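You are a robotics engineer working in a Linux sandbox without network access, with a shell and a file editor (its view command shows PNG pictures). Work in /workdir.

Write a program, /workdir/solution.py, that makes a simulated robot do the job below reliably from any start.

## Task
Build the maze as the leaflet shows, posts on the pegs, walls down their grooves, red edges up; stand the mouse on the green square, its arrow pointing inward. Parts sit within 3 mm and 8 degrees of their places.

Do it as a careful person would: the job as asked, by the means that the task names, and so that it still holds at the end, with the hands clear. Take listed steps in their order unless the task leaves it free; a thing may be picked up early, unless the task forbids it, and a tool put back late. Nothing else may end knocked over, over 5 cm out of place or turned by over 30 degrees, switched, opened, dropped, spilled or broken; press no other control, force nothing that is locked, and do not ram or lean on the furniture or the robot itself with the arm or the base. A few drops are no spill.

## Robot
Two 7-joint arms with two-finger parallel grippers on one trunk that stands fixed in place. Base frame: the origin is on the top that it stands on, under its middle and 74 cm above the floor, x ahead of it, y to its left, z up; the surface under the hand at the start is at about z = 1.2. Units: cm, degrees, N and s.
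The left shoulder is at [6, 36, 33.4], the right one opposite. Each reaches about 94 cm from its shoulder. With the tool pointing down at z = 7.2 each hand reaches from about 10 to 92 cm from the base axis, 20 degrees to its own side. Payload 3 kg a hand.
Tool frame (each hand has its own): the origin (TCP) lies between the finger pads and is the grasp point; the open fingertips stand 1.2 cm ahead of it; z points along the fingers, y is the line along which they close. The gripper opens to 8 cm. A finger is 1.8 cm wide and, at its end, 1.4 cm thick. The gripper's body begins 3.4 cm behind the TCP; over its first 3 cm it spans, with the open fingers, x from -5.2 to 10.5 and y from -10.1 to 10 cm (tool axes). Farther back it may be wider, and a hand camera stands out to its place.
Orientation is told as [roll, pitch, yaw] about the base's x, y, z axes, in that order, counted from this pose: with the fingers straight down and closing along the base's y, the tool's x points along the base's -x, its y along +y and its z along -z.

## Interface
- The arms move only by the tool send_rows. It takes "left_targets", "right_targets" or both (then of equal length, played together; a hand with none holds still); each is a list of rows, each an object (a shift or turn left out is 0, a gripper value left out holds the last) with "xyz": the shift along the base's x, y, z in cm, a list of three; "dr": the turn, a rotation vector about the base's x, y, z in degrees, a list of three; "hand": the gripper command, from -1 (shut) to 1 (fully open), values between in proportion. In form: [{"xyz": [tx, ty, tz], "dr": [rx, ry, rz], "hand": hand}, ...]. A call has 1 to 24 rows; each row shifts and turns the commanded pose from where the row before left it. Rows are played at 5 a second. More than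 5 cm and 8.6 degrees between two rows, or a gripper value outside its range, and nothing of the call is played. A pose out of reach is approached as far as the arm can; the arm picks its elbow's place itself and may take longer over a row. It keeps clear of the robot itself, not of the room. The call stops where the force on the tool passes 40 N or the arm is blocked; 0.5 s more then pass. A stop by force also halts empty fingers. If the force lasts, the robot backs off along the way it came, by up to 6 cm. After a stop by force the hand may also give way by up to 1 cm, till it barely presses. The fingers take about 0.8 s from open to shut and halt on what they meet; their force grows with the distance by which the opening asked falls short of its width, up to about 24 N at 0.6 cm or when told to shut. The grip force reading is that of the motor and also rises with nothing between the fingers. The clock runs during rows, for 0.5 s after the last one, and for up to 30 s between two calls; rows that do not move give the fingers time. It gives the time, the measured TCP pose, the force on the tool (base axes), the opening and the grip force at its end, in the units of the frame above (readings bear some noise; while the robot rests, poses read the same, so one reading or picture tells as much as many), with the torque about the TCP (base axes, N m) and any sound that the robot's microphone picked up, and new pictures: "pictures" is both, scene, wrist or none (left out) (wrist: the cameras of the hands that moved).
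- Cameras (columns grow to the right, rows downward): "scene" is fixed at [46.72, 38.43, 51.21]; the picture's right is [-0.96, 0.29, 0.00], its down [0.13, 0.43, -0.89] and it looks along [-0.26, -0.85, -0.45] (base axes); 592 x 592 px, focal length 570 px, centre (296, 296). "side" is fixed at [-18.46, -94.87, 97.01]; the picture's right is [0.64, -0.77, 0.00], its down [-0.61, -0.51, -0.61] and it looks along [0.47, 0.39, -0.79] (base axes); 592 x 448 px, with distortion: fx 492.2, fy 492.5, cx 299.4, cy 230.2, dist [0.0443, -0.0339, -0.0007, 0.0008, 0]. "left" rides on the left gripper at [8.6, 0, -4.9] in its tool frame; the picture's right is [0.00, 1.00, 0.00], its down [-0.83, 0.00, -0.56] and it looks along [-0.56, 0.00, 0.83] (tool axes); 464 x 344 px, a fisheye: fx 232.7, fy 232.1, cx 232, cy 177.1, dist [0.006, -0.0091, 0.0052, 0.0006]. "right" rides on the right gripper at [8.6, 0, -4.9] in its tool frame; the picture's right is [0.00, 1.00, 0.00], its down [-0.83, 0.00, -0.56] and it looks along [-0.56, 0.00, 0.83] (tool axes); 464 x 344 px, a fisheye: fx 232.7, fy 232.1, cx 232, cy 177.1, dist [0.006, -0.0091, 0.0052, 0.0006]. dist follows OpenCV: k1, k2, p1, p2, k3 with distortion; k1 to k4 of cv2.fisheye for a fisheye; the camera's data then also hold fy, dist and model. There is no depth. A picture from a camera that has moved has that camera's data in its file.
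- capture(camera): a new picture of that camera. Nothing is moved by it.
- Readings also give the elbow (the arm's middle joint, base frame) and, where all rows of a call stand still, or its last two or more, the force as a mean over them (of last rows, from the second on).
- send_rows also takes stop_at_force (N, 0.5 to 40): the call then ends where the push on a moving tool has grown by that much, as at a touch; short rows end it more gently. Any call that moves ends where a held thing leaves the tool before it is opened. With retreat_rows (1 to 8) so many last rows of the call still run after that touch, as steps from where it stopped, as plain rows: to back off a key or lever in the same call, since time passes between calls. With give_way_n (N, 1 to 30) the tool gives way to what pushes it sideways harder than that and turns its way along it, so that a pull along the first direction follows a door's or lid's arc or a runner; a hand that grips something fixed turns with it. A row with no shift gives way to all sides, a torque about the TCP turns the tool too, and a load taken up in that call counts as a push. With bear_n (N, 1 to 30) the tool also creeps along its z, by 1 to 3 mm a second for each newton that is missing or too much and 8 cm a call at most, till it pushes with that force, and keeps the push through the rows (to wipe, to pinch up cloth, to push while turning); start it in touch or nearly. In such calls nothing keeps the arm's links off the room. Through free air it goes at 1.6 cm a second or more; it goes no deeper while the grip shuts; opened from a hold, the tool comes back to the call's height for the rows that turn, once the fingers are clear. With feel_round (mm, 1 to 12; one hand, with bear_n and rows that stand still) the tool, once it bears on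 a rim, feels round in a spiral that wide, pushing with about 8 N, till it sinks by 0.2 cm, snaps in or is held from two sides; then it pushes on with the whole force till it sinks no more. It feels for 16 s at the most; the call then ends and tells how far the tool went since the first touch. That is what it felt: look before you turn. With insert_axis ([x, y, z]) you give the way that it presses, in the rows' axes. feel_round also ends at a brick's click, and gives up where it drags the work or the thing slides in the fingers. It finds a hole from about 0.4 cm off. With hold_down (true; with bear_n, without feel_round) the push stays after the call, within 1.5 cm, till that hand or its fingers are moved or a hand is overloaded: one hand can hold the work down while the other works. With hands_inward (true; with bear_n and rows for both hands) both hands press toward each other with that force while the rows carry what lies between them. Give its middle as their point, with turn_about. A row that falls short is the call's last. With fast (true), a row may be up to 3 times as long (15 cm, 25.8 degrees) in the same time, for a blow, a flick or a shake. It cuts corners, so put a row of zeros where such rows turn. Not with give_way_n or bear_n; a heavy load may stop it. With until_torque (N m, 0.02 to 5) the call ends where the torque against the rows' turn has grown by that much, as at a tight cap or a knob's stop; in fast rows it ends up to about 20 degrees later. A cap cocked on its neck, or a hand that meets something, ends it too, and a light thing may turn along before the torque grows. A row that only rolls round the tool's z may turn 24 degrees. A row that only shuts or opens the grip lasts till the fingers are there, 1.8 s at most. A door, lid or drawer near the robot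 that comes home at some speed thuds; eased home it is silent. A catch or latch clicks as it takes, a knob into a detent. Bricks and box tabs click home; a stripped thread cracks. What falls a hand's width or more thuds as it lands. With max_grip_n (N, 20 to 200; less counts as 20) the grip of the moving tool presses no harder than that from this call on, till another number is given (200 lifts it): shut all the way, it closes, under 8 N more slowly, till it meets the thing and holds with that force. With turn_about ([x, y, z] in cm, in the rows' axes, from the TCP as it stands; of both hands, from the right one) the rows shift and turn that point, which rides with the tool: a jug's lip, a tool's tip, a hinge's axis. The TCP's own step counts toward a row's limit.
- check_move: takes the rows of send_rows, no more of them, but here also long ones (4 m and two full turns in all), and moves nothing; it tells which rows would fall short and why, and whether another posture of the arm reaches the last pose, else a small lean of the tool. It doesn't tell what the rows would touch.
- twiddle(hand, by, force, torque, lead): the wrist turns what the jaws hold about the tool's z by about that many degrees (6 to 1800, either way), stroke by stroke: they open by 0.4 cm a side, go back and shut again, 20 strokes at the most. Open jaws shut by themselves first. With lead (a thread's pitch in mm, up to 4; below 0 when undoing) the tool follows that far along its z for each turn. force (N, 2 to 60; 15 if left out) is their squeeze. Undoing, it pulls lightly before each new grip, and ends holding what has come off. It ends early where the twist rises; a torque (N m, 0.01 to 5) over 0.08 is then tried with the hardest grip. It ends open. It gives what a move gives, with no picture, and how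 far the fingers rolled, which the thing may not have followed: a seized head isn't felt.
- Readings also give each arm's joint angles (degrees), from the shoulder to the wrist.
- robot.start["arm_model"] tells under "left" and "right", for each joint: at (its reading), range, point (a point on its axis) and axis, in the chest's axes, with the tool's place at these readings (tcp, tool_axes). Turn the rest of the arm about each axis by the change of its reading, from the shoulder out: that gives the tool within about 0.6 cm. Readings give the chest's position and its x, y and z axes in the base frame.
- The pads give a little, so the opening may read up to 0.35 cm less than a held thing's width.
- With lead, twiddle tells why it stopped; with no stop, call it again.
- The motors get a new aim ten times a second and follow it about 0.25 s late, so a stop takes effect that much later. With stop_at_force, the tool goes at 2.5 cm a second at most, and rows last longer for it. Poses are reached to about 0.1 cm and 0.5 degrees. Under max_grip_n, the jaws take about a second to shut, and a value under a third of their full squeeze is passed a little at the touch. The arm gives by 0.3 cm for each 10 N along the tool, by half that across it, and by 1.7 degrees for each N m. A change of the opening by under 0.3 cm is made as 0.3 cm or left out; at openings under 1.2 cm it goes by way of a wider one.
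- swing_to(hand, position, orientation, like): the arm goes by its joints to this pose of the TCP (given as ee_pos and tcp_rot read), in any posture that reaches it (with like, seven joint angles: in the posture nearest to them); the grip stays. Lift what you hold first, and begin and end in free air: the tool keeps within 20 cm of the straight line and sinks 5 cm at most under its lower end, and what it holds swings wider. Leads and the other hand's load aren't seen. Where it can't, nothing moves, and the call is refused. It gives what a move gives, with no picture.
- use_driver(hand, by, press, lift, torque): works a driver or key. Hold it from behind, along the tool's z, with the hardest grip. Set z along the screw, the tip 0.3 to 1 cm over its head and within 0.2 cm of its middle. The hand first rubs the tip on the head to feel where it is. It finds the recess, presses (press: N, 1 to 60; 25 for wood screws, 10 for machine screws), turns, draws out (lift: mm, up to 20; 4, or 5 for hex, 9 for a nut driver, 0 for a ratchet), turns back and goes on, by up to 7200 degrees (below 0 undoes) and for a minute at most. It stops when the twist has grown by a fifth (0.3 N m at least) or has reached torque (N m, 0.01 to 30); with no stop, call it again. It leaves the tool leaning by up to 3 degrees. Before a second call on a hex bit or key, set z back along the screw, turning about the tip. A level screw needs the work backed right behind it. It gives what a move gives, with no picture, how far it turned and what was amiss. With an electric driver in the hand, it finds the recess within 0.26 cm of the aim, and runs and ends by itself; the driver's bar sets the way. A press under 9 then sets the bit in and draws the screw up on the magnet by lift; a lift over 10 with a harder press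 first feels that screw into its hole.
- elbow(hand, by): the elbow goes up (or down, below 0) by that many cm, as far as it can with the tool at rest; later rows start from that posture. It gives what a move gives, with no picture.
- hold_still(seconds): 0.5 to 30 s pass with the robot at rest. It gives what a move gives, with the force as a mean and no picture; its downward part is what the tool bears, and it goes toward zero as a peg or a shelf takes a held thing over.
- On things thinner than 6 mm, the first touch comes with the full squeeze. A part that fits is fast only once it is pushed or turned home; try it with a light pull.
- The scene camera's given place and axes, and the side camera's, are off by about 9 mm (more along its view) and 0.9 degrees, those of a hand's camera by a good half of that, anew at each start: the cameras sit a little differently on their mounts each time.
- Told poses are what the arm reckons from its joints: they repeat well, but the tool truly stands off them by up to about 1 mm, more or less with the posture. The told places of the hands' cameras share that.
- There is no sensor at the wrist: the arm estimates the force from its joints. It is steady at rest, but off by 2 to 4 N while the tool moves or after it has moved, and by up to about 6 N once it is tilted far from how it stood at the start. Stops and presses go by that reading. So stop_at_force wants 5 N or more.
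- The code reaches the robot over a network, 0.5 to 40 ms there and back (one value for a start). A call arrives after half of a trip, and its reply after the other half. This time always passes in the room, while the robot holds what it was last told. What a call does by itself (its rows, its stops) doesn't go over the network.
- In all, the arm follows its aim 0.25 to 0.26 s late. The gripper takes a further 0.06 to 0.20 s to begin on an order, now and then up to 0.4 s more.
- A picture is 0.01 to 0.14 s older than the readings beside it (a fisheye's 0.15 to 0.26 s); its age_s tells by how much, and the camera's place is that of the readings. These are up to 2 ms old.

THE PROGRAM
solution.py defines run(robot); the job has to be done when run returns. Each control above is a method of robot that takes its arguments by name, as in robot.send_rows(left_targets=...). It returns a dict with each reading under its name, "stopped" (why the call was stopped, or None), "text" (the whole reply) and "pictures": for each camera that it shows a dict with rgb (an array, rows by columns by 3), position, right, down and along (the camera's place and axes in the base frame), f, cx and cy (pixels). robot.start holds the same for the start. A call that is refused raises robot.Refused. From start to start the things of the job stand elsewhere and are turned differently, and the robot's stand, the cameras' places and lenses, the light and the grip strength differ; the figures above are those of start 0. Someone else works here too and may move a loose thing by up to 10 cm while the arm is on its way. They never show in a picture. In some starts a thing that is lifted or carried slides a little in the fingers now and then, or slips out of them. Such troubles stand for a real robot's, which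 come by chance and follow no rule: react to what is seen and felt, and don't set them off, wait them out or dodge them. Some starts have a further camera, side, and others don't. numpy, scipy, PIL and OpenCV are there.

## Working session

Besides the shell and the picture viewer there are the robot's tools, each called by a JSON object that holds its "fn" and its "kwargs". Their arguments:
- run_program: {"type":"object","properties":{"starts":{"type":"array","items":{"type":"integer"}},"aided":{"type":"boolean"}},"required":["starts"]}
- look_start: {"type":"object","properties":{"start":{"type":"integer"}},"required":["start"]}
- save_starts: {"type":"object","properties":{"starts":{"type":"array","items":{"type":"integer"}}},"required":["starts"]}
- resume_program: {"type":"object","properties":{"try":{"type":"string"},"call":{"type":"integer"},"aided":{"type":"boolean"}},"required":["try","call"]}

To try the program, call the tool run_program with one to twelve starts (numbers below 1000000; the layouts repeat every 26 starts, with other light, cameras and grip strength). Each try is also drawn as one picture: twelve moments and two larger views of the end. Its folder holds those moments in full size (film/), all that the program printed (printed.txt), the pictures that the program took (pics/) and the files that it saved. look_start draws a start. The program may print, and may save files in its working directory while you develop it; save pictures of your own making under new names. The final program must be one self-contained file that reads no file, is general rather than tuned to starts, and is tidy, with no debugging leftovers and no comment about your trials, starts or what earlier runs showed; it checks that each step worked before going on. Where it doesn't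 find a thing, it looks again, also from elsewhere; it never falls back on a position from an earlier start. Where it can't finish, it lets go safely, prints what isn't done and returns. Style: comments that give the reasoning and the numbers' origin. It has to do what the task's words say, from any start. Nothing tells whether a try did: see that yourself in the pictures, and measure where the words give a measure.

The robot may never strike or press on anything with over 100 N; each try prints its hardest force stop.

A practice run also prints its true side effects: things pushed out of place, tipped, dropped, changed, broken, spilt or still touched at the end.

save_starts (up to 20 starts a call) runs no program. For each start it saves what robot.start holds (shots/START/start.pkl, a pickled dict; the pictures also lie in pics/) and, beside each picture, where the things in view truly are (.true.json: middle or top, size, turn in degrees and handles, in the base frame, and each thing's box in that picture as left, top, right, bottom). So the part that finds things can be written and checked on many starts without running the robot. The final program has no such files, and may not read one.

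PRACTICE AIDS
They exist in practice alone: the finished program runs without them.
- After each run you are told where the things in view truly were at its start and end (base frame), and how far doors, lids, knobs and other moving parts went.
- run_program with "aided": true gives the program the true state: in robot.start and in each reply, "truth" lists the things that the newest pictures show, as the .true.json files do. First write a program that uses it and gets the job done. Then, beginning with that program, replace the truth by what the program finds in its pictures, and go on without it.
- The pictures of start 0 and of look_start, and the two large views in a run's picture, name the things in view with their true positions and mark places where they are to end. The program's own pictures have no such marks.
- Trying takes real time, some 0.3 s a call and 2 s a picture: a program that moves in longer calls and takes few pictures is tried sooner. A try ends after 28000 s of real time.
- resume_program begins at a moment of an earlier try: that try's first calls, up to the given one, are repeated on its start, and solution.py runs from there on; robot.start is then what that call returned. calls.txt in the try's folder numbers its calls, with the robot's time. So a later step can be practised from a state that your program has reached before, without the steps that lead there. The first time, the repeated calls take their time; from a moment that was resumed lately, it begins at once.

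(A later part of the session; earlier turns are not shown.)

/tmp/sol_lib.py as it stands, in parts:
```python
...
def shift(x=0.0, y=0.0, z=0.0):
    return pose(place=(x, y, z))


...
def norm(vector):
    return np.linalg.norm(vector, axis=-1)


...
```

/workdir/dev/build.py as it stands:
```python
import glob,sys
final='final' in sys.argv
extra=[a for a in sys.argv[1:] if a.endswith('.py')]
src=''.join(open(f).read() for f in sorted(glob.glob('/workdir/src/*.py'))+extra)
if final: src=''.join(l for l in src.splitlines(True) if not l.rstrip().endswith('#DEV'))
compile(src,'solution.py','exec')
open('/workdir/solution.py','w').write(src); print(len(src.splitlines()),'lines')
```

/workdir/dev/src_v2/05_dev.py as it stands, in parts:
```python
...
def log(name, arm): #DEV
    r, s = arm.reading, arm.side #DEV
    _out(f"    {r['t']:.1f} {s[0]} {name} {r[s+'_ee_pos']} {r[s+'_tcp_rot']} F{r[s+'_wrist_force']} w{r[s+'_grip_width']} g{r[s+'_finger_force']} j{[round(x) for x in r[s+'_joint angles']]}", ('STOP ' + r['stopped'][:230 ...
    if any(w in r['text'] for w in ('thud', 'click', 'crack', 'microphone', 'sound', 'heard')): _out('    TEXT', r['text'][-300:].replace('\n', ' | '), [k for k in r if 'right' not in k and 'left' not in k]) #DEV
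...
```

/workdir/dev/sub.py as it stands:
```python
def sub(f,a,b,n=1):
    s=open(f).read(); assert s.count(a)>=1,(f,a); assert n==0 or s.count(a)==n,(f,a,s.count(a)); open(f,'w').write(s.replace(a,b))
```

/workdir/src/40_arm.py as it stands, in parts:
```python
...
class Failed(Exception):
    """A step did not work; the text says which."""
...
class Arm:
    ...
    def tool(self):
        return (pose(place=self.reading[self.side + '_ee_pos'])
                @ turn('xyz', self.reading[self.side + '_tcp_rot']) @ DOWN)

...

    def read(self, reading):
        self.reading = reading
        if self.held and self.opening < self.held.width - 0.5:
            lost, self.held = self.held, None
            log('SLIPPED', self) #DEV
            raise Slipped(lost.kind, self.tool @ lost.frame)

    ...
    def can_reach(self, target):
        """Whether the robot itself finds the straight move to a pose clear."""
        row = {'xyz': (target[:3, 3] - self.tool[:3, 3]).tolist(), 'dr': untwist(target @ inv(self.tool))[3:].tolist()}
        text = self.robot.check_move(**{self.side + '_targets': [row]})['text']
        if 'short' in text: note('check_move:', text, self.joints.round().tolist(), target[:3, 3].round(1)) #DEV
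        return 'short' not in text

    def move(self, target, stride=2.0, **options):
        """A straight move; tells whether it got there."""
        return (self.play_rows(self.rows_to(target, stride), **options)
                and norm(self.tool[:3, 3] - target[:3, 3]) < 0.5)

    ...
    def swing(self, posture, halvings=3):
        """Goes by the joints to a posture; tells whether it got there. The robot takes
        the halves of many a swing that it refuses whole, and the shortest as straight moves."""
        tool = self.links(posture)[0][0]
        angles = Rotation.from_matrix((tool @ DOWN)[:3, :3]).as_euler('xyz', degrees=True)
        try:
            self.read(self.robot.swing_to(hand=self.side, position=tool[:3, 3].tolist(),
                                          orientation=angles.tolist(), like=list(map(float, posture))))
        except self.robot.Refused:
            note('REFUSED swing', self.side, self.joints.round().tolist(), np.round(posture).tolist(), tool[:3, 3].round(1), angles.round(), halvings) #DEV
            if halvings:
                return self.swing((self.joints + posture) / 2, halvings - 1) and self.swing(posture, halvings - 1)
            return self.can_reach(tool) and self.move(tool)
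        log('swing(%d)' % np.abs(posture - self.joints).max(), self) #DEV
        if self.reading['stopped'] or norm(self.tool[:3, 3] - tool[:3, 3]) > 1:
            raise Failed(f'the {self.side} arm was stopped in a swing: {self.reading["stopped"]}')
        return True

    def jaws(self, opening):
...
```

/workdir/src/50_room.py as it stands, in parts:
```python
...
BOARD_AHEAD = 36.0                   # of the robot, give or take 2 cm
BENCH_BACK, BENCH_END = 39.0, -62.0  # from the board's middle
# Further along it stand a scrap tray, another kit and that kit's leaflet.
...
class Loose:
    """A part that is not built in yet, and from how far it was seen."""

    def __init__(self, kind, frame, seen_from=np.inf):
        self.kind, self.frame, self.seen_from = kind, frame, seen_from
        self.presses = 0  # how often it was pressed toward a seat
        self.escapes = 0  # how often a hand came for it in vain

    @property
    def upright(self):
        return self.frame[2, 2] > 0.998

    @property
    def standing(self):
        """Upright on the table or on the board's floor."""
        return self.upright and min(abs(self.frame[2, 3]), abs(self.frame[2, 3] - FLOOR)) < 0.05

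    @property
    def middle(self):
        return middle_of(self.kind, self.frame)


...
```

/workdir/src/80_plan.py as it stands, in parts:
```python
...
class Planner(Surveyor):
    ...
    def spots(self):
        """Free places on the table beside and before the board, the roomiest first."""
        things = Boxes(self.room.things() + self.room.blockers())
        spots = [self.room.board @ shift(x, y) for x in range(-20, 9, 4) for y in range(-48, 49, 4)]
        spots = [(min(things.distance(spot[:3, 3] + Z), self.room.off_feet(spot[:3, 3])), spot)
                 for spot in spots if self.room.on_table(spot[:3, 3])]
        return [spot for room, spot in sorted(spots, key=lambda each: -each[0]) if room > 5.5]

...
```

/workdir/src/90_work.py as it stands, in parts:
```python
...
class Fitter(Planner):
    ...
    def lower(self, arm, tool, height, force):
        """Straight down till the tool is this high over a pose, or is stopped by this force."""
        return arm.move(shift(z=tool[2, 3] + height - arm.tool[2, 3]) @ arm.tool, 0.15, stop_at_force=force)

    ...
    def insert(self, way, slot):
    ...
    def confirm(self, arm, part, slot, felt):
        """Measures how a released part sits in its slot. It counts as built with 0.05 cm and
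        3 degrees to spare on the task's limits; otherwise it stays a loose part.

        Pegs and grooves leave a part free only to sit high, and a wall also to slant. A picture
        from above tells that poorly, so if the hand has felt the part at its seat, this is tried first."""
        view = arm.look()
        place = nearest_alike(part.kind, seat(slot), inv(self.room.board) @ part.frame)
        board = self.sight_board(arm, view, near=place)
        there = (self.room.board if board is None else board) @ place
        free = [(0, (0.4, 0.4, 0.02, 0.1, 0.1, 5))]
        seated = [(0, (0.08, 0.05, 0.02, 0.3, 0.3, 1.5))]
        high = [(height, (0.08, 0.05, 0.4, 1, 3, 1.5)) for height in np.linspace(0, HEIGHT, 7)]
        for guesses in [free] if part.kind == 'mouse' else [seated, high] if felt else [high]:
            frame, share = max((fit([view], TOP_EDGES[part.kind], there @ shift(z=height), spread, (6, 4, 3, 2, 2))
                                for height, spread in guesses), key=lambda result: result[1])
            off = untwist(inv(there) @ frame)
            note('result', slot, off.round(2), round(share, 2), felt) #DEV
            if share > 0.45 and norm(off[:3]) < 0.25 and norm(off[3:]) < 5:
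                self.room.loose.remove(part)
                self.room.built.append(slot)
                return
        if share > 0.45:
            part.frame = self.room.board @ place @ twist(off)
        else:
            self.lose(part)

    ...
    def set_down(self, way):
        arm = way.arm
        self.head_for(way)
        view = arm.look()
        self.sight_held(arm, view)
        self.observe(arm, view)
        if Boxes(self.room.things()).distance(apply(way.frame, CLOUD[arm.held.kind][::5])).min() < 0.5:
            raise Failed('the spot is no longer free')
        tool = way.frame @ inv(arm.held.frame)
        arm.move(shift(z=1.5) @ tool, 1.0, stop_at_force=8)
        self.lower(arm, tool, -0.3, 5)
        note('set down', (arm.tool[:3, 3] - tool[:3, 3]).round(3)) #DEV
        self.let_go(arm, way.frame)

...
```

View /tmp/a.png

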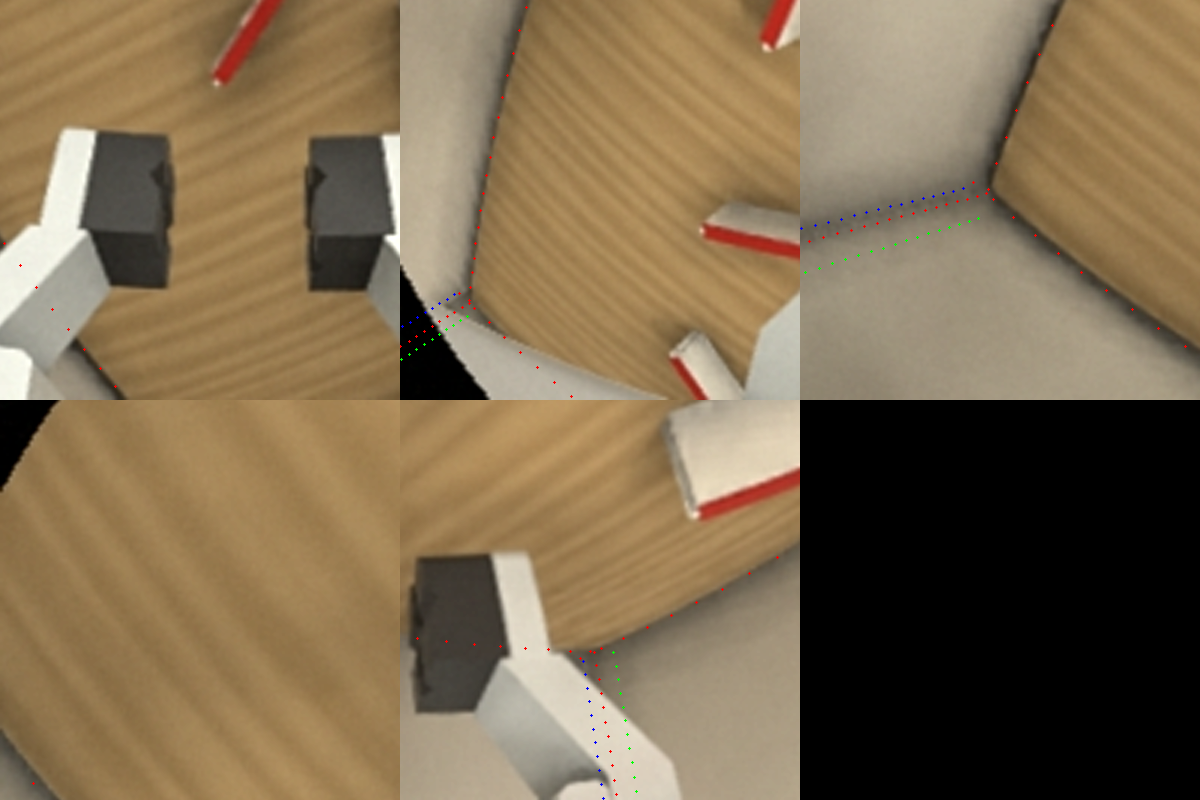

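```bash
cd /workdir && grep -H "STOP" runs/02[0-6]*/log.txt | grep -v "push on\|grew\|has grown\|touch" | sed 's/F\[.*STOP/STOP/' | cut -c1-260 | head -40; grep -c "" /dev/null; grep -h "STOP" runs/02[0-6]*/log.txt | sed 's/.*STOP//; s/[0-9.]\+/N/g' | sort | uniq -c | sort -rn | cut -c1-220 | head -20; sed -n 18,105p src/80_plan.py
```

```text
runs/020_start26/log.txt:    76.2 r rows [31.83, -39.07, 5.98] [0.1, 24.0, 0.0] STOP stopped in row 6 (right hand): the force on the tool changed by as much as was asked; the commanded pose now lies on the row's line, as far along as the tool got
runs/020_start26/log.txt:    80.2 r rows [31.73, -38.98, 3.88] [0.1, 24.0, 0.0] STOP stopped in row 1 (right hand): it sank and bears again, or is held from two sides; the commanded pose is now the measured one
runs/020_start26/log.txt:    82.6 r rows [31.73, -38.99, 3.88] [0.1, 24.0, 0.0] STOP stopped in row 2 (right hand): the force on the tool changed by as much as was asked; the commanded pose now lies on the row's line, as far along as the tool got
runs/020_start26/log.txt:    116.8 r rows [31.59, -48.58, 4.08] [0.0, 24.1, 0.0] STOP stopped in row 4 (right hand): the force on the tool changed by as much as was asked; the commanded pose now lies on the row's line, as far along as the tool got
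runs/020_start26/log.txt:    294.3 l rows [44.51, -4.49, 3.2] [0.0, -0.1, 134.8] STOP stopped in row 12 (left hand): the force on the tool changed by as much as was asked; the commanded pose now lies on the row's line, as far along as the tool got
runs/020_start26/log.txt:    335.4 r rows [31.63, -58.09, 4.0] [0.0, 0.1, 89.9] STOP stopped in row 4 (right hand): the force on the tool changed by as much as was asked; the commanded pose now lies on the row's line, as far along as the tool got
runs/020_start26/log.txt:    361.6 r rows [41.3, -38.97, 6.09] [-0.1, 0.0, -0.5] STOP stopped in row 5 (right hand): the force on the tool changed by as much as was asked; the commanded pose now lies on the row's line, as far along as the tool got
runs/020_start26/log.txt:    365.1 r rows [41.19, -38.97, 4.03] [-0.1, -0.3, -0.5] STOP stopped in row 1 (right hand): it sank and bears again, or is held from two sides; the commanded pose is now the measured one
runs/020_start26/log.txt:    367.5 r rows [41.19, -38.97, 4.03] [-0.1, -0.3, -0.5] STOP stopped in row 3 (right hand): the force on the tool changed by as much as was asked; the commanded pose now lies on the row's line, as far along as the tool got
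runs/020_start26/log.txt:    394.4 r rows [41.39, -48.59, 6.01] [0.2, 0.1, -0.1] STOP stopped in row 5 (right hand): the force on the tool changed by as much as was asked; the commanded pose now lies on the row's line, as far along as the tool got
runs/020_start26/log.txt:    401.9 r rows [41.27, -48.63, 3.97] [0.4, -0.6, 0.6] STOP stopped in row 1 (right hand): it sank and bears again, or is held from two sides; the commanded pose is now the measured one
runs/020_start26/log.txt:    404.3 r rows [41.27, -48.63, 3.97] [0.4, -0.5, 0.6] STOP stopped in row 2 (right hand): the force on the tool changed by as much as was asked; the commanded pose now lies on the row's line, as far along as the tool got
runs/020_start26/log.txt:    436.4 r rows [41.41, -58.23, 4.07] [0.3, 23.8, 0.2] STOP stopped in row 3 (right hand): the force on the tool changed by as much as was asked; the commanded pose now lies on the row's line, as far along as the tool got
runs/020_start26/log.txt:    468.7 r rows [36.44, -48.65, 3.98] [0.0, -0.1, -0.1] STOP stopped in row 3 (right hand): the force on the tool changed by as much as was asked; the commanded pose now lies on the row's line, as far along as the tool got
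runs/020_start26/log.txt:    481.2 r rows [36.53, -48.5, 6.03] [-0.2, 0.0, -29.9] STOP stopped in row 10 (right hand): the force on the tool changed by as much as was asked; the commanded pose now lies on the row's line, as far along as the tool got
runs/020_start26/log.txt:    482.6 r rows [36.55, -48.51, 6.03] [-0.2, 0.0, -29.9] STOP stopped in row 3 (right hand): the force on the tool changed by as much as was asked; the commanded pose now lies on the row's line, as far along as the tool got
runs/020_start26/log.txt:    513.3 r rows [41.17, -53.33, 4.02] [-0.3, -0.1, 90.0] STOP stopped in row 4 (right hand): the force on the tool changed by as much as was asked; the commanded pose now lies on the row's line, as far along as the tool got
runs/020_start26/log.txt:    527.8 r rows [41.27, -50.84, 6.02] [0.1, 0.0, -59.9] STOP stopped in row 10 (right hand): the force on the tool changed by as much as was asked; the commanded pose now lies on the row's line, as far along as the tool got
runs/020_start26/log.txt:    773.5 l rows [34.37, 16.27, 12.63] [0.5, 59.4, -160.4] STOP stopped in row 4 (left hand): the arm was blocked (arm near the robot's body); the commanded pose is now the measured one
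runs/020_start26/log.txt:    774.3 l rows [34.38, 16.28, 12.64] [0.5, 59.4, -160.4] STOP stopped in row 1 (left hand): the arm was blocked (arm near the robot's body); the commanded pose is now the measured one
runs/020_start26/log.txt:    775.1 l rows [34.37, 16.28, 12.64] [0.5, 59.4, -160.4] STOP stopped in row 1 (left hand): the arm was blocked (arm near the robot's body); the commanded pose is now the measured one
runs/020_start26/log.txt:    775.9 l rows [34.37, 16.28, 12.64] [0.5, 59.4, -160.4] STOP stopped in row 1 (left hand): the arm was blocked (arm near the robot's body); the commanded pose is now the measured one
runs/020_start26/log.txt:    776.7 l rows [34.38, 16.28, 12.63] [0.4, 59.4, -160.4] STOP stopped in row 1 (left hand): the arm was blocked (arm near the robot's body); the commanded pose is now the measured one
runs/020_start26/log.txt:    777.6 l rows [34.33, 16.3, 12.58] [0.5, 59.4, -160.4] STOP stopped in row 2 (left hand): the arm was blocked (arm near the robot's body); the commanded pose is now the measured one
runs/020_start26/log.txt:    975.6 r swing(44) [50.88, -23.74, 14.65] [-10.5, -3.7, 82.9] STOP stopped (right hand): the held thing left the tool; the commanded pose is now the measured one
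runs/020_start26/log.txt:    1086.9 r rows [26.86, -38.98, 3.92] [0.2, 23.8, -0.1] STOP stopped in row 4 (right hand): the force on the tool changed by as much as was asked; the commanded pose now lies on the row's line, as far along as the tool got
runs/020_start26/log.txt:    1100.4 r rows [26.82, -38.87, 6.31] [-0.1, 39.8, 0.3] STOP stopped in row 4 (right hand): the force on the tool changed by as much as was asked; the commanded pose now lies on the row's line, as far along as the tool got
runs/020_start26/log.txt:    1113.3 r rows [24.61, -38.92, 6.33] [0.1, 40.1, -0.2] STOP stopped in row 8 (right hand): the force on the tool changed by as much as was asked; the commanded pose now lies on the row's line, as far along as the tool got
runs/020_start26/log.txt:    1140.7 r rows [28.7, -39.06, 5.22] [0.4, 24.8, -0.2] STOP stopped in row 3 (right hand): the force on the tool changed by as much as was asked; the commanded pose now lies on the row's line, as far along as the tool got
runs/020_start26/log.txt:    1154.7 r rows [26.98, -39.09, 6.32] [0.0, 40.0, 0.1] STOP stopped in row 6 (right hand): the force on the tool changed by as much as was asked; the commanded pose now lies on the row's line, as far along as the tool got
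runs/020_start26/log.txt:    1167.4 r rows [24.58, -39.0, 6.32] [0.0, 40.2, 0.2] STOP stopped in row 9 (right hand): the force on the tool changed by as much as was asked; the commanded pose now lies on the row's line, as far along as the tool got
runs/020_start26/log.txt:    1195.4 r rows [28.66, -39.01, 5.15] [0.2, 24.7, -0.2] STOP stopped in row 4 (right hand): the force on the tool changed by as much as was asked; the commanded pose now lies on the row's line, as far along as the tool got
runs/020_start26/log.txt:    1209.6 r rows [26.96, -38.91, 6.32] [0.1, 40.0, 0.1] STOP stopped in row 5 (right hand): the force on the tool changed by as much as was asked; the commanded pose now lies on the row's line, as far along as the tool got
runs/020_start26/log.txt:    1222.5 r rows [24.58, -38.93, 6.31] [0.2, 39.9, 0.1] STOP stopped in row 9 (right hand): the force on the tool changed by as much as was asked; the commanded pose now lies on the row's line, as far along as the tool got
runs/020_start26/log.txt:    1249.1 r rows [28.7, -38.95, 5.83] [-0.2, 23.3, -0.1] STOP stopped in row 3 (right hand): the force on the tool changed by as much as was asked; the commanded pose now lies on the row's line, as far along as the tool got
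runs/020_start26/log.txt:    1263.6 r rows [26.97, -38.95, 6.3] [0.0, 40.2, 0.0] STOP stopped in row 6 (right hand): the force on the tool changed by as much as was asked; the commanded pose now lies on the row's line, as far along as the tool got
runs/020_start26/log.txt:    1276.0 r rows [24.7, -38.95, 6.32] [0.0, 40.1, 0.0] STOP stopped in row 8 (right hand): the force on the tool changed by as much as was asked; the commanded pose now lies on the row's line, as far along as the tool got
runs/020_start26/log.txt:    1354.5 r rows [24.37, -42.71, 3.71] [0.1, 40.1, 0.2] STOP stopped in row 8 (right hand): the force on the tool changed by as much as was asked; the commanded pose now lies on the row's line, as far along as the tool got
runs/020_start26/log.txt:    1462.1 r rows [21.49, -96.87, 3.08] [-0.2, -24.5, -0.3] STOP stopped in row 12 (right hand): the force on the tool changed by as much as was asked; the commanded pose now lies on the row's line, as far along as the tool got
runs/020_start26/log.txt:    1496.7 r rows [26.95, -38.99, 3.94] [0.0, 23.9, 0.3] STOP stopped in row 4 (right hand): the force on the tool changed by as much as was asked; the commanded pose now lies on the row's line, as far along as the tool got
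0
    186  stopped in row N (right hand): the force on the tool changed by as much as was asked; the commanded pose now lies on the row's line, as far along as the tool got
     65  stopped in row N (left hand): the force on the tool changed by as much as was asked; the commanded pose now lies on the row's line, as far along as the tool got
     14  stopped in row N (left hand): the arm was blocked (arm near the robot's body); the commanded pose is now the measured one
     13  stopped in row N (right hand): it sank and bears again, or is held from two sides; the commanded pose is now the measured one
      5  stopped in row N (right hand): the held thing left the tool; the commanded pose is now the measured one
      3  stopped in row N (left hand): it sank and bears again, or is held from two sides; the commanded pose is now the measured one
      2  stopped in row N (right hand): the force on the tool passed its limit at N N (the readings are from after the stop); the commanded pose is now the measured one
      2  stopped in row N (right hand): the arm was blocked (forearm on something outside); the commanded pose is now the measured one
      2  stopped in row N (left hand): the force on the tool passed its limit at N N (the readings are from after the stop); the commanded pose is now the measured one
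      2  stopped (right hand): the held thing left the tool; the commanded pose is now the measured one
      1  stopped in row N (left hand): the held thing left the tool; the commanded pose is now the measured one
      1  stopped (left hand): the held thing left the tool; the commanded pose is now the measured one
      1  stopped (left hand): the force on the tool passed its limit at N N (the readings are from after the stop); the commanded pose is now the measured one
      1  stopped (left hand): the arm was blocked (hand on the robot's body); the commanded pose is now the measured one
      1  stopped (left hand): the arm was blocked (arm near the robot's body); the commanded pose is now the measured one
    """How a hand holds a part. The TCP is at base in the part's frame, whose y is the line on
    which the fingers close; the hand is tilted about that line (above 0 the camera goes up).
    Where nothing else reaches, it may come rolled and skewed; the closing pads then turn
    the part to suit them. up is upward in the part's frame."""

    def __init__(self, kind, base, tilt=0, roll=0, skew=0, cost=0, up=Z):
        self.kind, self.base, self.upright = kind, base, base[2, 2] > 0.99
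        # A hand is tilted far to reach in beside an arm's base, so it comes and goes on a slant.
        self.out = up + 0.6 * (tilt > 30) * (base @ turn('z', skew))[:3, 0]
        self.skewed = skew != 0
        self.holding = base @ turn('y', tilt) @ DOWN
        coming = base @ turn('z', skew) @ turn('x', roll) @ turn('y', tilt) @ DOWN
        self.width = np.ptp(self.between(self.holding, (0,), 0))
        # The fingers pass the part with 0.5 cm to spare, all the way down.
        passed = self.between(coming, np.arange(0, HEIGHT, 0.6), 0.25)
        self.coming, self.opening = coming @ shift(y=(passed.min() + passed.max()) / 2), np.ptp(passed) + 1.0
        self.cost = cost + abs(tilt) / 30 + abs(roll) / 15 + abs(skew) / 20
        self.name = (base[:3, 3].round(1).tolist(), base[:3, 1].round().tolist(), round(tilt), round(roll), round(skew)) #DEV

    def between(self, tool, heights, margin):
        """Where along the closing line the part lies in the fingers' way."""
        x, y, z = np.vstack([apply(inv(pose(place=height * self.out) @ tool), CLOUD[self.kind]) for height in heights]).T
        return y[(np.abs(x) < 0.9 + margin) & (z < 1.2 + margin)]


def upright_grip(kind, offset, tilt, roll=0, skew=0):
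    """The pads cover the upper half of a post or wall; a little less where the box on the hand's back comes low."""
    return Grip(kind, shift(offset, 0, 2.8 + max(tilt - 40, 0) / 100), tilt, roll, skew, abs(offset) / 3)


def mouse_grips(tilt, roll=0, skew=0):
    """By its block from before and behind, by its wheels, or from nose to tail."""
    return [Grip('mouse', flat(x, 0, side + flip, clear + tip_depth(tilt, roll)), tilt, roll, skew, cost) for flip in (0, 180)
            for x, clear, side, cost in ((BLOCK_AT, 0.9, 90, 0), (BLOCK_AT, 0.5, 0, 0.3), (0, 0.17, 90, 1.5))]


def by_cost(grips):
    return sorted((grip for grip in grips if grip.opening <= 8), key=lambda grip: grip.cost)


@functools.cache
def fine_grips(kind):
    """Those that are exact enough to build with."""
    tilts = (0, 12, -10, 24)
    if kind == 'mouse':
        return by_cost(grip for tilt in tilts for grip in mouse_grips(tilt))
    if kind == 'post':
        return by_cost(upright_grip(kind, 0, tilt) for tilt in tilts)
    # A wall right before an arm's base can be put in only from the side, held by its very end.
    sideways = [(3, 36), (3.6, 48), (3.9, 60)]
    return by_cost(upright_grip(kind, *each) for each in list(itertools.product((0, 1.8, -1.8, 3), tilts)) + sideways)


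@functools.cache
def rough_grips(kind):
    """All those that will do to move an upright part to a handier place."""
    dice, tilts = np.random.default_rng(0), (0, 12, -10, 24, -22, 36, 48, 60)
    if kind == 'mouse':
        return by_cost(grip for each in itertools.product(tilts, (0, 12, -12), (0, 18, -18)) for grip in mouse_grips(*each))
    # Tilted far, the pads reach 1.5 cm past the TCP, which may then stay short of the part.
    offsets, short, most = ((0, 1.8, -1.8, 3, -3, 3.9, -3.9), 4.4, 48) if kind == 'wall' else ((0,), 1.1, 35)
    square = list(itertools.product(offsets, tilts))
    slanted = [(*each, dice.choice((0, dice.uniform(-26, 26))), dice.uniform(-most, most)) for each in square * 28]
    # With so little of it between them, pads that come much askew squeeze the part out.
    shallow = itertools.product((short,), (48, 60), (0,), range(-18, 19, 3))
    return by_cost(upright_grip(kind, *each) for each in itertools.chain(square, slanted, shallow))


def fallen_grips(kind, frame):
    """Grips for a post or wall that lies anyhow: across each of its axes that is about level, as deep as may be."""
    up, grips = frame[2, :3], []
    for axis, sign in itertools.product((X, Y, Z)[kind == 'wall':], (1, -1)):
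        if abs(axis @ up) > 0.75:
            continue
        along = np.cross(sign * axis, up) / norm(np.cross(axis, up))
        level = pose(np.array([along, sign * axis, np.cross(along, sign * axis)]).T, HEIGHT / 2 * Z)
        x, _, z = apply(inv(level), CLOUD[kind]).T
        slope = np.degrees(np.arcsin(sign * axis @ up))
        rolls = (0, 14, -14) if abs(slope) < 8 else (0, -slope / 2, -slope)
        for share, tilt, roll, depth in itertools.product((0, 0.55, -0.55, 0.8, -0.8), (0, 20, -16, 36), rolls, (2, 1.4, 0.83, 0.6)):
            offset = share * x.max()
            height = z[np.abs(x - offset) < 0.6].max() - depth + tip_depth(tilt)
            grips.append(Grip(kind, level @ shift(offset, 0, height), tilt, roll, 0, 2 + 2.5 * max(1.4 - depth, 0) + abs(share), up))
    return by_cost(grips)


@functools.lru_cache(500)
def taking_grips(given):
```

```bash
cd /workdir && grep -H "REFUSED\|check_move" runs/023*/log.txt | cut -c1-250 | sed 's/\.0\b//g; s/runs.023_start//; s/log.txt:  #//' | head -70
```

```text
54/ REFUSED swing right [-77, -43, 52, 138, 2, 47, 7] [-65, 35, 80, 152, -62, 39, -111] [ 41.2 -18.9  10.5] [  0.   0. 180.] 3
54/ REFUSED swing right [-75, 10, 16, 156, 138, -19, -53] [-30, -42, 23, 166, 135, -20, 18] [ 31.5 -53.9  31.1] [  44.   22. -159.] 3
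57/ REFUSED swing right [85, 23, -88, 155, -1, 64, 14] [115, 4, -61, 167, -30, 67, -10] [ 22.1 -29.6  10.7] [ 0. 60. 90.] 3
57/ REFUSED swing left [85, 21, -42, 127, 16, 39, 44] [109, 26, -24, 134, -26, 1, 33] [  9.5 -21.1   9.3] [  9. -22. -83.] 3
57/ REFUSED swing left [96, 24, -32, 130, -6, 20, 40] [109, 26, -24, 134, -26, 1, 33] [  9.5 -21.1   9.3] [  9. -22. -83.] 2
57/ REFUSED swing left [102, 25, -28, 132, -15, 11, 36] [109, 26, -24, 134, -26, 1, 33] [  9.5 -21.1   9.3] [  9. -22. -83.] 1
57/ REFUSED swing left [107, 26, -27, 133, -19, 6, 34] [109, 26, -24, 134, -26, 1, 33] [  9.5 -21.1   9.3] [  9. -22. -83.] 0
57/ REFUSED swing left [92, 16, -23, 126, 38, 42, 33] [88, 27, -13, 118, 63, 44, 57] [ 14.7 -23.6  12. ] [-0. 34. 30.] 3
57/ REFUSED swing left [91, 22, -19, 122, 50, 43, 45] [88, 27, -13, 118, 63, 44, 57] [ 14.7 -23.6  12. ] [-0. 34. 30.] 2
57/ REFUSED swing left [87, 24, -13, 120, 56, 43, 51] [88, 27, -13, 118, 63, 44, 57] [ 14.7 -23.6  12. ] [-0. 34. 30.] 1
57/ REFUSED swing left [87, 26, -12, 119, 59, 43, 55] [88, 27, -13, 118, 63, 44, 57] [ 14.7 -23.6  12. ] [-0. 34. 30.] 0
57/ REFUSED swing left [47, 6, -4, 124, 72, 18, -72] [64, 31, 20, 139, -4, -20, -147] [  9.1 -21.4   9.2] [ 28.  22. 135.] 3
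57/ REFUSED swing left [56, 18, 8, 132, 33, -1, -109] [64, 31, 20, 139, -4, -20, -147] [  9.1 -21.4   9.2] [ 28.  22. 135.] 2
57/ REFUSED swing left [60, 24, 14, 135, 14, -11, -127] [64, 31, 20, 139, -4, -20, -147] [  9.1 -21.4   9.2] [ 28.  22. 135.] 1
57/ REFUSED swing left [63, 27, 16, 137, 3, -16, -136] [64, 31, 20, 139, -4, -20, -147] [  9.1 -21.4   9.2] [ 28.  22. 135.] 0
62/ REFUSED swing right [82, 22, -103, 150, -16, -25, -129] [-5, 7, -46, 161, -150, -27, -169] [ 22.1 -45.5  10.5] [  0.  12. -90.] 3
62/ REFUSED swing right [24, 8, -6, 159, -158, -24, -159] [9, -18, -68, 144, -96, -24, -96] [ 44.6 -65.6  35.7] [-36.  47. 122.] 3
62/ REFUSED swing right [15, -22, -72, 143, -102, -20, -92] [2, -31, -98, 136, -65, -25, -64] [ 11.8 -93.8  39.8] [-71.  -8.  31.] 3
62/ REFUSED swing right [-41, 12, -17, 166, 43, -26, -28] [-16, 8, 4, 144, 106, -25, -16] [ 42.6 -59.8  17.7] [  22.  -21. -112.] 3
63/ REFUSED swing right [26, 51, 43, 106, -69, 11, -155] [44, 60, 42, 70, -40, 64, -92] [31.3 35.1 12.2] [ -0.  -0. 180.] 3
63/ REFUSED swing right [35, 56, 43, 88, -54, 37, -124] [44, 60, 42, 70, -40, 64, -92] [31.3 35.1 12.2] [ -0.  -0. 180.] 2
63/ REFUSED swing right [40, 57, 41, 79, -45, 50, -108] [44, 60, 42, 70, -40, 64, -92] [31.3 35.1 12.2] [ -0.  -0. 180.] 1
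63/ REFUSED swing right [43, 58, 40, 74, -41, 56, -101] [44, 60, 42, 70, -40, 64, -92] [31.3 35.1 12.2] [ -0.  -0. 180.] 0
63/ REFUSED swing right [36, 57, 48, 81, -45, 61, -27] [39, 54, 45, 85, -42, 59, 35] [26.8 32.  12.2] [-0. -0. 60.] 3
63/ REFUSED swing right [37, 56, 48, 83, -45, 60, 5] [39, 54, 45, 85, -42, 59, 35] [26.8 32.  12.2] [-0. -0. 60.] 2
63/ REFUSED swing right [37, 56, 48, 83, -45, 60, 5] [38, 55, 46, 84, -44, 59, 20] [27.6 32.  12.1] [-0. -0. 75.] 1
63/ REFUSED swing right [37, 56, 48, 83, -45, 60, 5] [37, 55, 47, 84, -44, 60, 12] [28.  32.1 12.1] [-0. -0. 82.] 0
63/ REFUSED swing right [36, 57, 50, 84, -48, 61, 13] [38, 55, 46, 84, -44, 59, 20] [27.6 32.  12.1] [-0. -0. 75.] 0
63/ REFUSED swing right [34, 59, 53, 83, -50, 63, 23] [39, 54, 45, 85, -42, 59, 35] [26.8 32.  12.2] [-0. -0. 60.] 1
63/ REFUSED swing right [34, 59, 53, 83, -50, 63, 23] [37, 56, 49, 84, -46, 61, 29] [27.1 32.  12. ] [-0. -0. 67.] 0
63/ REFUSED swing right [32, 62, 58, 83, -56, 66, 32] [39, 54, 45, 85, -42, 59, 35] [26.8 32.  12.2] [-0. -0. 60.] 0
63/ REFUSED swing right [22, 14, 12, 100, -13, 68, -18] [54, 53, 24, 80, -26, 51, -26] [28.7 33.5  8. ] [ -1.   0. 112.] 3
63/ REFUSED swing right [38, 34, 18, 90, -20, 60, -22] [54, 53, 24, 80, -26, 51, -26] [28.7 33.5  8. ] [ -1.   0. 112.] 2
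63/ REFUSED swing right [46, 44, 21, 85, -23, 56, -24] [54, 53, 24, 80, -26, 51, -26] [28.7 33.5  8. ] [ -1.   0. 112.] 1
63/ REFUSED swing right [50, 48, 23, 83, -25, 53, -25] [54, 53, 24, 80, -26, 51, -26] [28.7 33.5  8. ] [ -1.   0. 112.] 0
63/ REFUSED swing left [-53, 40, 84, 160, -58, 41, -95] [-97, 27, 85, 162, -63, 31, -27] [39.4 34.1  9.3] [  0.  -0. -74.] 3
63/ REFUSED swing left [-75, 33, 84, 162, -60, 35, -61] [-97, 27, 85, 162, -63, 31, -27] [39.4 34.1  9.3] [  0.  -0. -74.] 2
63/ REFUSED swing left [-86, 30, 84, 162, -62, 32, -44] [-97, 27, 85, 162, -63, 31, -27] [39.4 34.1  9.3] [  0.  -0. -74.] 1
63/ REFUSED swing left [-92, 28, 85, 162, -62, 31, -36] [-97, 27, 85, 162, -63, 31, -27] [39.4 34.1  9.3] [  0.  -0. -74.] 0
68/ REFUSED swing right [-26, 7, 26, 160, 143, -21, -28] [11, 21, 63, 125, 130, -5, -64] [27.1 15.4 20.6] [43. -0. -3.] 3
71/ REFUSED swing right [27, -38, -20, 123, -78, 13, -118] [24, -44, -31, 142, -145, -20, -159] [ 44.5 -32.3  49.4] [ 68.  -6. -64.] 3
71/ REFUSED swing right [-85, 9, -14, 159, -135, -20, -145] [-87, 14, 81, 159, -69, -7, -91] [ 46.7 -25.3  16.6] [-27.  12. 149.] 3
75/ REFUSED swing left [24, 10, 11, 150, -5, 21, -51] [45, -37, -86, 172, -76, 38, -40] [31.8 43.3  9.3] [  0.  -0. -73.] 3
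75/ REFUSED swing left [32, -13, -35, 161, -40, 29, -46] [45, -37, -86, 172, -76, 38, -40] [31.8 43.3  9.3] [  0.  -0. -73.] 2
75/ REFUSED swing left [38, -25, -60, 167, -58, 33, -43] [45, -37, -86, 172, -76, 38, -40] [31.8 43.3  9.3] [  0.  -0. -73.] 1
75/ REFUSED swing left [38, -25, -60, 167, -58, 33, -43] [42, -31, -73, 170, -67, 36, -42] [35.2 44.3 12.1] [  3.   4. -73.] 0
75/ REFUSED swing left [34, -24, -64, 171, -58, 29, -47] [45, -37, -86, 172, -76, 38, -40] [31.8 43.3  9.3] [  0.  -0. -73.] 0
75/ check_move: left hand would fall short: row 1 (row 1: the arm would meet the robot's body; short by 3.3 cm and 3 degrees; another posture of the arm reaches the last pose) [34, -24, -64, 171, -58, 29, -47]
75/ REFUSED swing left [-65, 15, 58, 139, -81, 57, -56] [-135, 37, 94, 172, -76, 38, -40] [31.8 43.3  9.3] [  0.  -0. -73.] 3
75/ REFUSED swing left [-98, 23, 74, 156, -77, 44, -48] [-135, 37, 94, 172, -76, 38, -40] [31.8 43.3  9.3] [  0.  -0. -73.] 2
75/ REFUSED swing left [-98, 23, 74, 156, -77, 44, -48] [-117, 30, 84, 164, -77, 41, -44] [34.3 46.5  7.5] [ -4.  10. -83.] 1
75/ REFUSED swing left [-106, 24, 78, 160, -76, 41, -47] [-117, 30, 84, 164, -77, 41, -44] [34.3 46.5  7.5] [ -4.  10. -83.] 0
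75/ REFUSED swing left [-60, -1, 36, 169, -41, 15, -66] [-135, 37, 94, 172, -76, 38, -40] [31.8 43.3  9.3] [  0.  -0. -73.] 1
75/ REFUSED swing left [-60, -1, 36, 169, -41, 15, -66] [-97, 18, 65, 171, -59, 27, -53] [28.  41.6  3.8] [-14.   1. -80.] 0
75/ check_move: left hand would fall short: row 1 (row 1: the arm would meet the robot's body; short by 1 cm and 2 degrees; another posture of the arm reaches the last pose) [-60, -1, 36, 169, -41, 15, -66] 
75/ REFUSED swing left [-4, -22, -29, 155, -45, 35, -59] [45, -37, -86, 172, -76, 38, -40] [31.8 43.3  9.3] [  0.  -0. -73.] 3
75/ REFUSED swing left [20, -29, -57, 164, -60, 36, -50] [45, -37, -86, 172, -76, 38, -40] [31.8 43.3  9.3] [  0.  -0. -73.] 2
75/ REFUSED swing left [20, -29, -57, 164, -60, 36, -50] [33, -33, -72, 168, -68, 37, -45] [35.1 49.4 13.5] [  5.   5. -68.] 1
75/ REFUSED swing left [26, -30, -64, 166, -64, 36, -48] [33, -33, -72, 168, -68, 37, -45] [35.1 49.4 13.5] [  5.   5. -68.] 0
75/ REFUSED swing left [28, -27, -65, 169, -62, 31, -48] [45, -37, -86, 172, -76, 38, -40] [31.8 43.3  9.3] [  0.  -0. -73.] 1
75/ REFUSED swing left [28, -27, -65, 169, -62, 31, -48] [36, -32, -76, 171, -69, 35, -44] [33.6 46.7 11.6] [  3.   2. -70.] 0
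75/ REFUSED swing left [26, -22, -63, 172, -57, 25, -52] [45, -37, -86, 172, -76, 38, -40] [31.8 43.3  9.3] [  0.  -0. -73.] 0
75/ check_move: left hand would fall short: row 1 (row 1: the arm would meet the robot's body; short by 2.7 cm and 3 degrees; another posture of the arm reaches the last pose) [26, -22, -63, 172, -57, 25, -52]
75/ REFUSED swing left [-77, 13, 49, 144, -90, -4, -49] [-135, 37, 94, 172, -76, 38, -40] [31.8 43.3  9.3] [  0.  -0. -73.] 3
75/ REFUSED swing left [-104, 22, 70, 159, -82, 14, -45] [-135, 37, 94, 172, -76, 38, -40] [31.8 43.3  9.3] [  0.  -0. -73.] 2
75/ REFUSED swing left [-104, 22, 70, 159, -82, 14, -45] [-119, 30, 82, 165, -79, 26, -43] [36.6 44.5  8.6] [  5.  -1. -79.] 1
75/ REFUSED swing left [-104, 22, 70, 159, -82, 14, -45] [-112, 26, 76, 162, -80, 20, -44] [39.2 45.3  8.8] [  9.  -1. -83.] 0
75/ REFUSED swing left [-117, 40, 79, 162, -89, 34, -41] [-119, 30, 82, 165, -79, 26, -43] [36.6 44.5  8.6] [  5.  -1. -79.] 0
75/ check_move: left hand would fall short: row 1 (row 1: the arm would meet the robot's body; short by 2.7 cm and 5 degrees; another posture of the arm reaches the last pose) [-117, 40, 79, 162, -89, 34, -41]
75/ REFUSED swing left [-117, 40, 79, 162, -89, 34, -41] [-9, -32, 94, 166, -90, 88, -55] [32.6 10.6 32.1] [-130.   39.   66.] 3
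```

```bash
cd /workdir && grep -oh "swing([0-9]*)" runs/023*/log.txt | tr -dc '0-9\n' | sort -n | awk '{b=($1<5)?0:($1<10)?5:($1<20)?10:($1<30)?20:($1<60)?30:60; c[b]++} END{for(k in c) print k,c[k]}' | sort -n; grep -H -B1 -A1 "swing([2-9][0-9])\|swing([0-9][0-9][0-9])" runs/023*/log.txt | sed 's/F\[[^]]*\]//; s/\.0\b//g; s/runs.023_start//; s/log.txt//; s/  */ /g' | cut -c1-170 | head -70
```

```text
0 787
5 65
10 8
20 3
30 1
63/- 0. 0. ] [-0. 0.1 -0.4 -0.6 0.8 0.5]
63/: 16.6 r swing(30) [38.09, -0.5, 23.12] [-0.2, 16.4, 119.4] w2.02 g0 j[26, 0, 26, 134, -19, 54, -55] 
63/- # view v003 cpu 1
--
66/- 582.4 r swing(5) [47.15, -34.54, 15.15] [-3.9, 18.9, -58.3] w0.95 g43 j[-30, 3, 28, 144, 16, 49, 43] 
66/: 585.5 r swing(22) [22.19, -55.94, 10.52] [-0.3, 35.8, -90.1] w0.95 g42.4 j[-57, -2, -4, 160, 20, 55, 13] 
66/- # view v072 cpu 52
--
68/- 0. 0. ] [ 0. -0. 0.2 0.4 -0.4 -0.1]
68/: 17.2 r swing(21) [37.48, -0.12, 22.89] [0, 17.1, 120.3] w2.02 g0 j[25, 0, 29, 134, -19, 54, -54] 
68/- # view v003 cpu 1
--
71/- 144.3 r rows [31.67, -19.03, 9.65] [0.1, 12.1, -0.4] w2.58 g0 j[16, -4, 18, 166, 16, 29, 18] 
71/: 147.1 r swing(22) [18.34, -61.45, 9.32] [0, 24, -66.2] w2.58 g0.1 j[-34, -1, -31, 161, 0, 44, 1] 
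71/- # view v023 cpu 21
```

```bash
cd /workdir && cat dev/sub.py && python - <<'E'
import sys; sys.path.insert(0,'dev')
from sub import sub
sub('src/50_room.py',"BENCH_BACK, BENCH_END = 39.0, -62.0  # from the board's middle","BENCH_BACK, BENCH_END = 38.0, -60.0  # from the board's middle")
sub('src/80_plan.py',"for y in range(-48, 49, 4)]","for y in range(-44, 45, 4)]")
sub('src/40_arm.py','''            return self.can_reach(tool) and self.move(tool)
        log('swing(%d)' % np.abs(posture - self.joints).max(), self) #DEV
        if self.reading['stopped'] or norm(self.tool[:3, 3] - tool[:3, 3]) > 1:
            raise Failed(f'the {self.side} arm was stopped in a swing: {self.reading["stopped"]}')
        return True
''','''            if not (self.can_reach(tool) and self.move(tool)):
                return False
        log('swing(%d)' % np.abs(posture - self.joints).max(), self) #DEV
        if self.reading['stopped'] or norm(self.tool[:3, 3] - tool[:3, 3]) > 1:
            raise Failed(f'the {self.side} arm was stopped in a swing: {self.reading["stopped"]}')
        # The arm has a say in where its elbow goes; from a quite different posture, the planned way on is void.
        return np.abs(posture - self.joints).max() < 35
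''')
sub('src/40_arm.py','''    def read(self, reading):''','''    @property
    def blocked(self):
        """Whether the last call ended because a link met something."""
        return 'blocked' in (self.reading['stopped'] or '')

    def read(self, reading):''')
sub('src/90_work.py','''        arm.move(shift(z=1.5) @ tool, 1.0, stop_at_force=8)
        self.lower(arm, tool, -0.3, 5)
''','''        if arm.move(shift(z=1.5) @ tool, 1.0, stop_at_force=8):
            self.lower(arm, tool, -0.3, 5)
        if arm.blocked:
            raise Failed(f'the {arm.side} arm was blocked on its way down')
''')
sub('src/90_work.py','''It counts as built with 0.05 cm and
        3 degrees to spare on the task's limits; otherwise it stays a loose part.
''','''It counts as built with 0.05 cm (the free-standing
        mouse with 0.1 cm) and 3 degrees to spare on the task's limits; otherwise it stays a loose part.
''')
sub('src/90_work.py',"norm(off[:3]) < 0.25 and","norm(off[:3]) < (0.2 if part.kind == 'mouse' else 0.25) and")
E
cat > src/00_head.py <<'E'
"""Builds the leaflet's maze and stands the mouse on its green square.

Everything is found with the hands' cameras, by fitting the kit's edges to their pictures.
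The board also serves to calibrate these cameras. For each slot, in the leaflet's order,
the program picks the part, arm and grip that leave most room, takes the part by its top,
measures part and board in one picture just over the slot, lowers it by feel, and
measures the result. A part that no grip takes straight to its slot is first set down
at a handier spot, or pushed there. One that was moved or has fallen is searched for;
if it lies on its side, the other hand takes it over to stand it up again.
"""

E
sed -n '/def parked/,/^class Space/p' src/50_room.py; export OMP_NUM_THREADS=1; (timeout 550 python dev/dry.py 6 9 11 16 23 4 13 > /tmp/d1.txt 2>&1 &) ; timeout 550 python dev/dry.py 17 25 0 10 18 21 > /tmp/d2.txt 2>&1; sleep 20; cat /tmp/d1.txt /tmp/d2.txt | cut -c1-170
```

```text
def sub(f,a,b,n=1):
    s=open(f).read(); assert s.count(a)>=1,(f,a); assert n==0 or s.count(a)==n,(f,a,s.count(a)); open(f,'w').write(s.replace(a,b))
    def parked(self, arm):
        """A high posture, turned to the arm's own side as far as the room's wall lets it."""
        options = np.array([[q1, -25, 0, 120, 0, 85, np.clip(q1, -45, 0)] for q1 in range(-70, 1, 10)], float)
        end = -50 if self.board is None else self.board[1, 3] + BENCH_END
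        return options[np.argmax(arm.links(options)[0][:, 1, 3] > end + 15)]


class Space:
6 ('post', (2, 2)) right wall [ 7.3 15.3] ([0.0, 0.0, 2.8], [0.0, 1.0, 0.0], 0, 0, 0) 1.7 relay [ 40. -43.]
6 ('post', (2, 2)) left post [ 9.6 24.1] ([0.0, 0.0, 3.0], [0.0, 1.0, 0.0], 60, 0, 14) 4.0 relay [ 32. -31.]
6 carries 18 cpu 44
9 ('wall', (2, 0), (3, 0)) left wall [64.4 28.3] ([-1.8, 0.0, 2.8], [0.0, 1.0, 0.0], 0, 25, -6) 3.7 relay [44. 45.]
9 carries 17 cpu 38
11 ('post', (2, 2)) right post [ 16.9 -30.7] ([1.1, 0.0, 3.0], [0.0, 1.0, 0.0], 60, 0, 0) 3.3 relay [ 32. -39.]
11 ('wall', (2, 0), (3, 0)) left wall [16.6 28.5] ([4.4, 0.0, 2.9], [0.0, 1.0, 0.0], 48, 0, 0) 4.9 relay [44. 45.]
11 carries 18 cpu 48
16 ('post', (2, 2)) left post [12.3 -3.7] ([0.0, 0.0, 2.9], [0.0, 1.0, 0.0], 48, 0, -10) 2.7 relay [32. 33.]
16 ('wall', (1, 0), (2, 0)) left wall [ 6.5 15.3] ([3.9, 0.0, 3.0], [0.0, 1.0, 0.0], 60, 0, 0) 6.7 direct short 2.0
16 ('wall', (2, 0), (3, 0)) DRAG left wall [16.8 35. ] [1.1 7.9 0. ] [ 17.8  38.8   5.  -11.5  59.2  19.9] 6.5
16 carries 18 cpu 103
23 ('post', (2, 2)) left post [10.3 -4.7] ([0.0, 0.0, 3.0], [0.0, 1.0, 0.0], 60, 0, -5) 2.5 relay [44. 45.]
17 ('post', (1, 2)) right post [11.9 -3.4] ([0.0, 0.0, 2.9], [0.0, 1.0, 0.0], 48, 0, 1) 2.4 relay [32. 21.]
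17 ('wall', (3, 0), (4, 0)) right wall [8.9 9.7] ([3.9, 0.0, 3.0], [0.0, 1.0, 0.0], 60, 0, 0) 7.0 direct short 2.0
17 ('wall', (2, 0), (3, 0)) right wall [15.9 27.1] ([-1.8, 0.0, 2.8], [0.0, 1.0, 0.0], -22, 0, -5) 2.9 relay [40. 25.]
17 ('wall', (1, 0), (2, 0)) left wall [31.7  3.1] ([3.9, 0.0, 2.8], [0.0, 1.0, 0.0], 24, 0, 12) 3.5 relay [44. 25.]
17 ('mouse', (0.5, 0.5)) right mouse [ 19.1 -60.2] ([-1.5, 0.0, 2.4], [-1.0, 0.0, 0.0], 24, 0, 0) 1.6 direct short 0.0
17 carries 19 cpu 68
25 ('wall', (3, 0), (4, 0)) right wall [ 18.3 -25.9] ([3.6, 0.0, 2.9], [0.0, 1.0, 0.0], 48, 0, 0) 8.7 direct short 2.0
25 carries 16 cpu 35
0 ('wall', (2, 0), (3, 0)) right wall [  6.1 -19. ] ([3.0, 0.0, 2.8], [0.0, 1.0, 0.0], 24, 0, 0) 6.5 direct short 0.8
0 ('wall', (3, 0), (4, 0)) left wall [ 17.5 -24.5] ([0.0, 0.0, 2.8], [0.0, 1.0, 0.0], -22, 0, 37) 3.7 relay [40. -5.]
0 ('mouse', (0.5, 0.5)) right mouse [  7.3 -73.3] ([0.0, 0.0, 1.5], [-1.0, 0.0, 0.0], -10, 0, 0) 5.9 direct short 0.0
0 carries 17 cpu 42
10 ('mouse', (0.5, 0.5)) right mouse [ 33.  -82.5] ([0.0, 0.0, 1.5], [1.0, -0.0, 0.0], -10, 0, 0) 5.7 direct short 0.0
10 carries 16 cpu 28
18 ('wall', (3, 0), (4, 0)) right wall [  4.9 -20.5] ([3.6, 0.0, 2.9], [0.0, 1.0, 0.0], 48, 0, 0) 5.5 direct short 2.0
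18 ('mouse', (0.5, 0.5)) right mouse [ 26.2 -76.9] ([0.0, 0.0, 1.5], [-1.0, 0.0, 0.0], -10, 0, 0) 5.8 direct short 0.0
18 carries 16 cpu 28
21 ('mouse', (0.5, 0.5)) right mouse [  7.9 -73.1] ([0.0, 0.0, 1.5], [1.0, -0.0, 0.0], 12, 0, 0) 5.9 direct short 0.0
21 carries 16 cpu 32
```

```bash
cd /workdir && sleep 30; tail -12 /tmp/d1.txt | cut -c1-170; python dev/build.py
```

```text
9 carries 17 cpu 38
11 ('post', (2, 2)) right post [ 16.9 -30.7] ([1.1, 0.0, 3.0], [0.0, 1.0, 0.0], 60, 0, 0) 3.3 relay [ 32. -39.]
11 ('wall', (2, 0), (3, 0)) left wall [16.6 28.5] ([4.4, 0.0, 2.9], [0.0, 1.0, 0.0], 48, 0, 0) 4.9 relay [44. 45.]
11 carries 18 cpu 48
16 ('post', (2, 2)) left post [12.3 -3.7] ([0.0, 0.0, 2.9], [0.0, 1.0, 0.0], 48, 0, -10) 2.7 relay [32. 33.]
16 ('wall', (1, 0), (2, 0)) left wall [ 6.5 15.3] ([3.9, 0.0, 3.0], [0.0, 1.0, 0.0], 60, 0, 0) 6.7 direct short 2.0
16 ('wall', (2, 0), (3, 0)) DRAG left wall [16.8 35. ] [1.1 7.9 0. ] [ 17.8  38.8   5.  -11.5  59.2  19.9] 6.5
16 carries 18 cpu 103
23 ('post', (2, 2)) left post [10.3 -4.7] ([0.0, 0.0, 3.0], [0.0, 1.0, 0.0], 60, 0, -5) 2.5 relay [44. 45.]
23 ('wall', (2, 0), (3, 0)) right wall [ 8.4 21. ] ([-1.8, 0.0, 2.8], [0.0, 1.0, 0.0], -22, 0, 36) 4.2 relay [ 44. -43.]
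23 ('mouse', (0.5, 0.5)) left mouse [ 11.4 -18.6] ([-1.5, 0.0, 2.2], [1.0, -0.0, 0.0], -10, 0, 0) 3.5 direct short 0.0
23 carries 18 cpu 50
2215 lines
```

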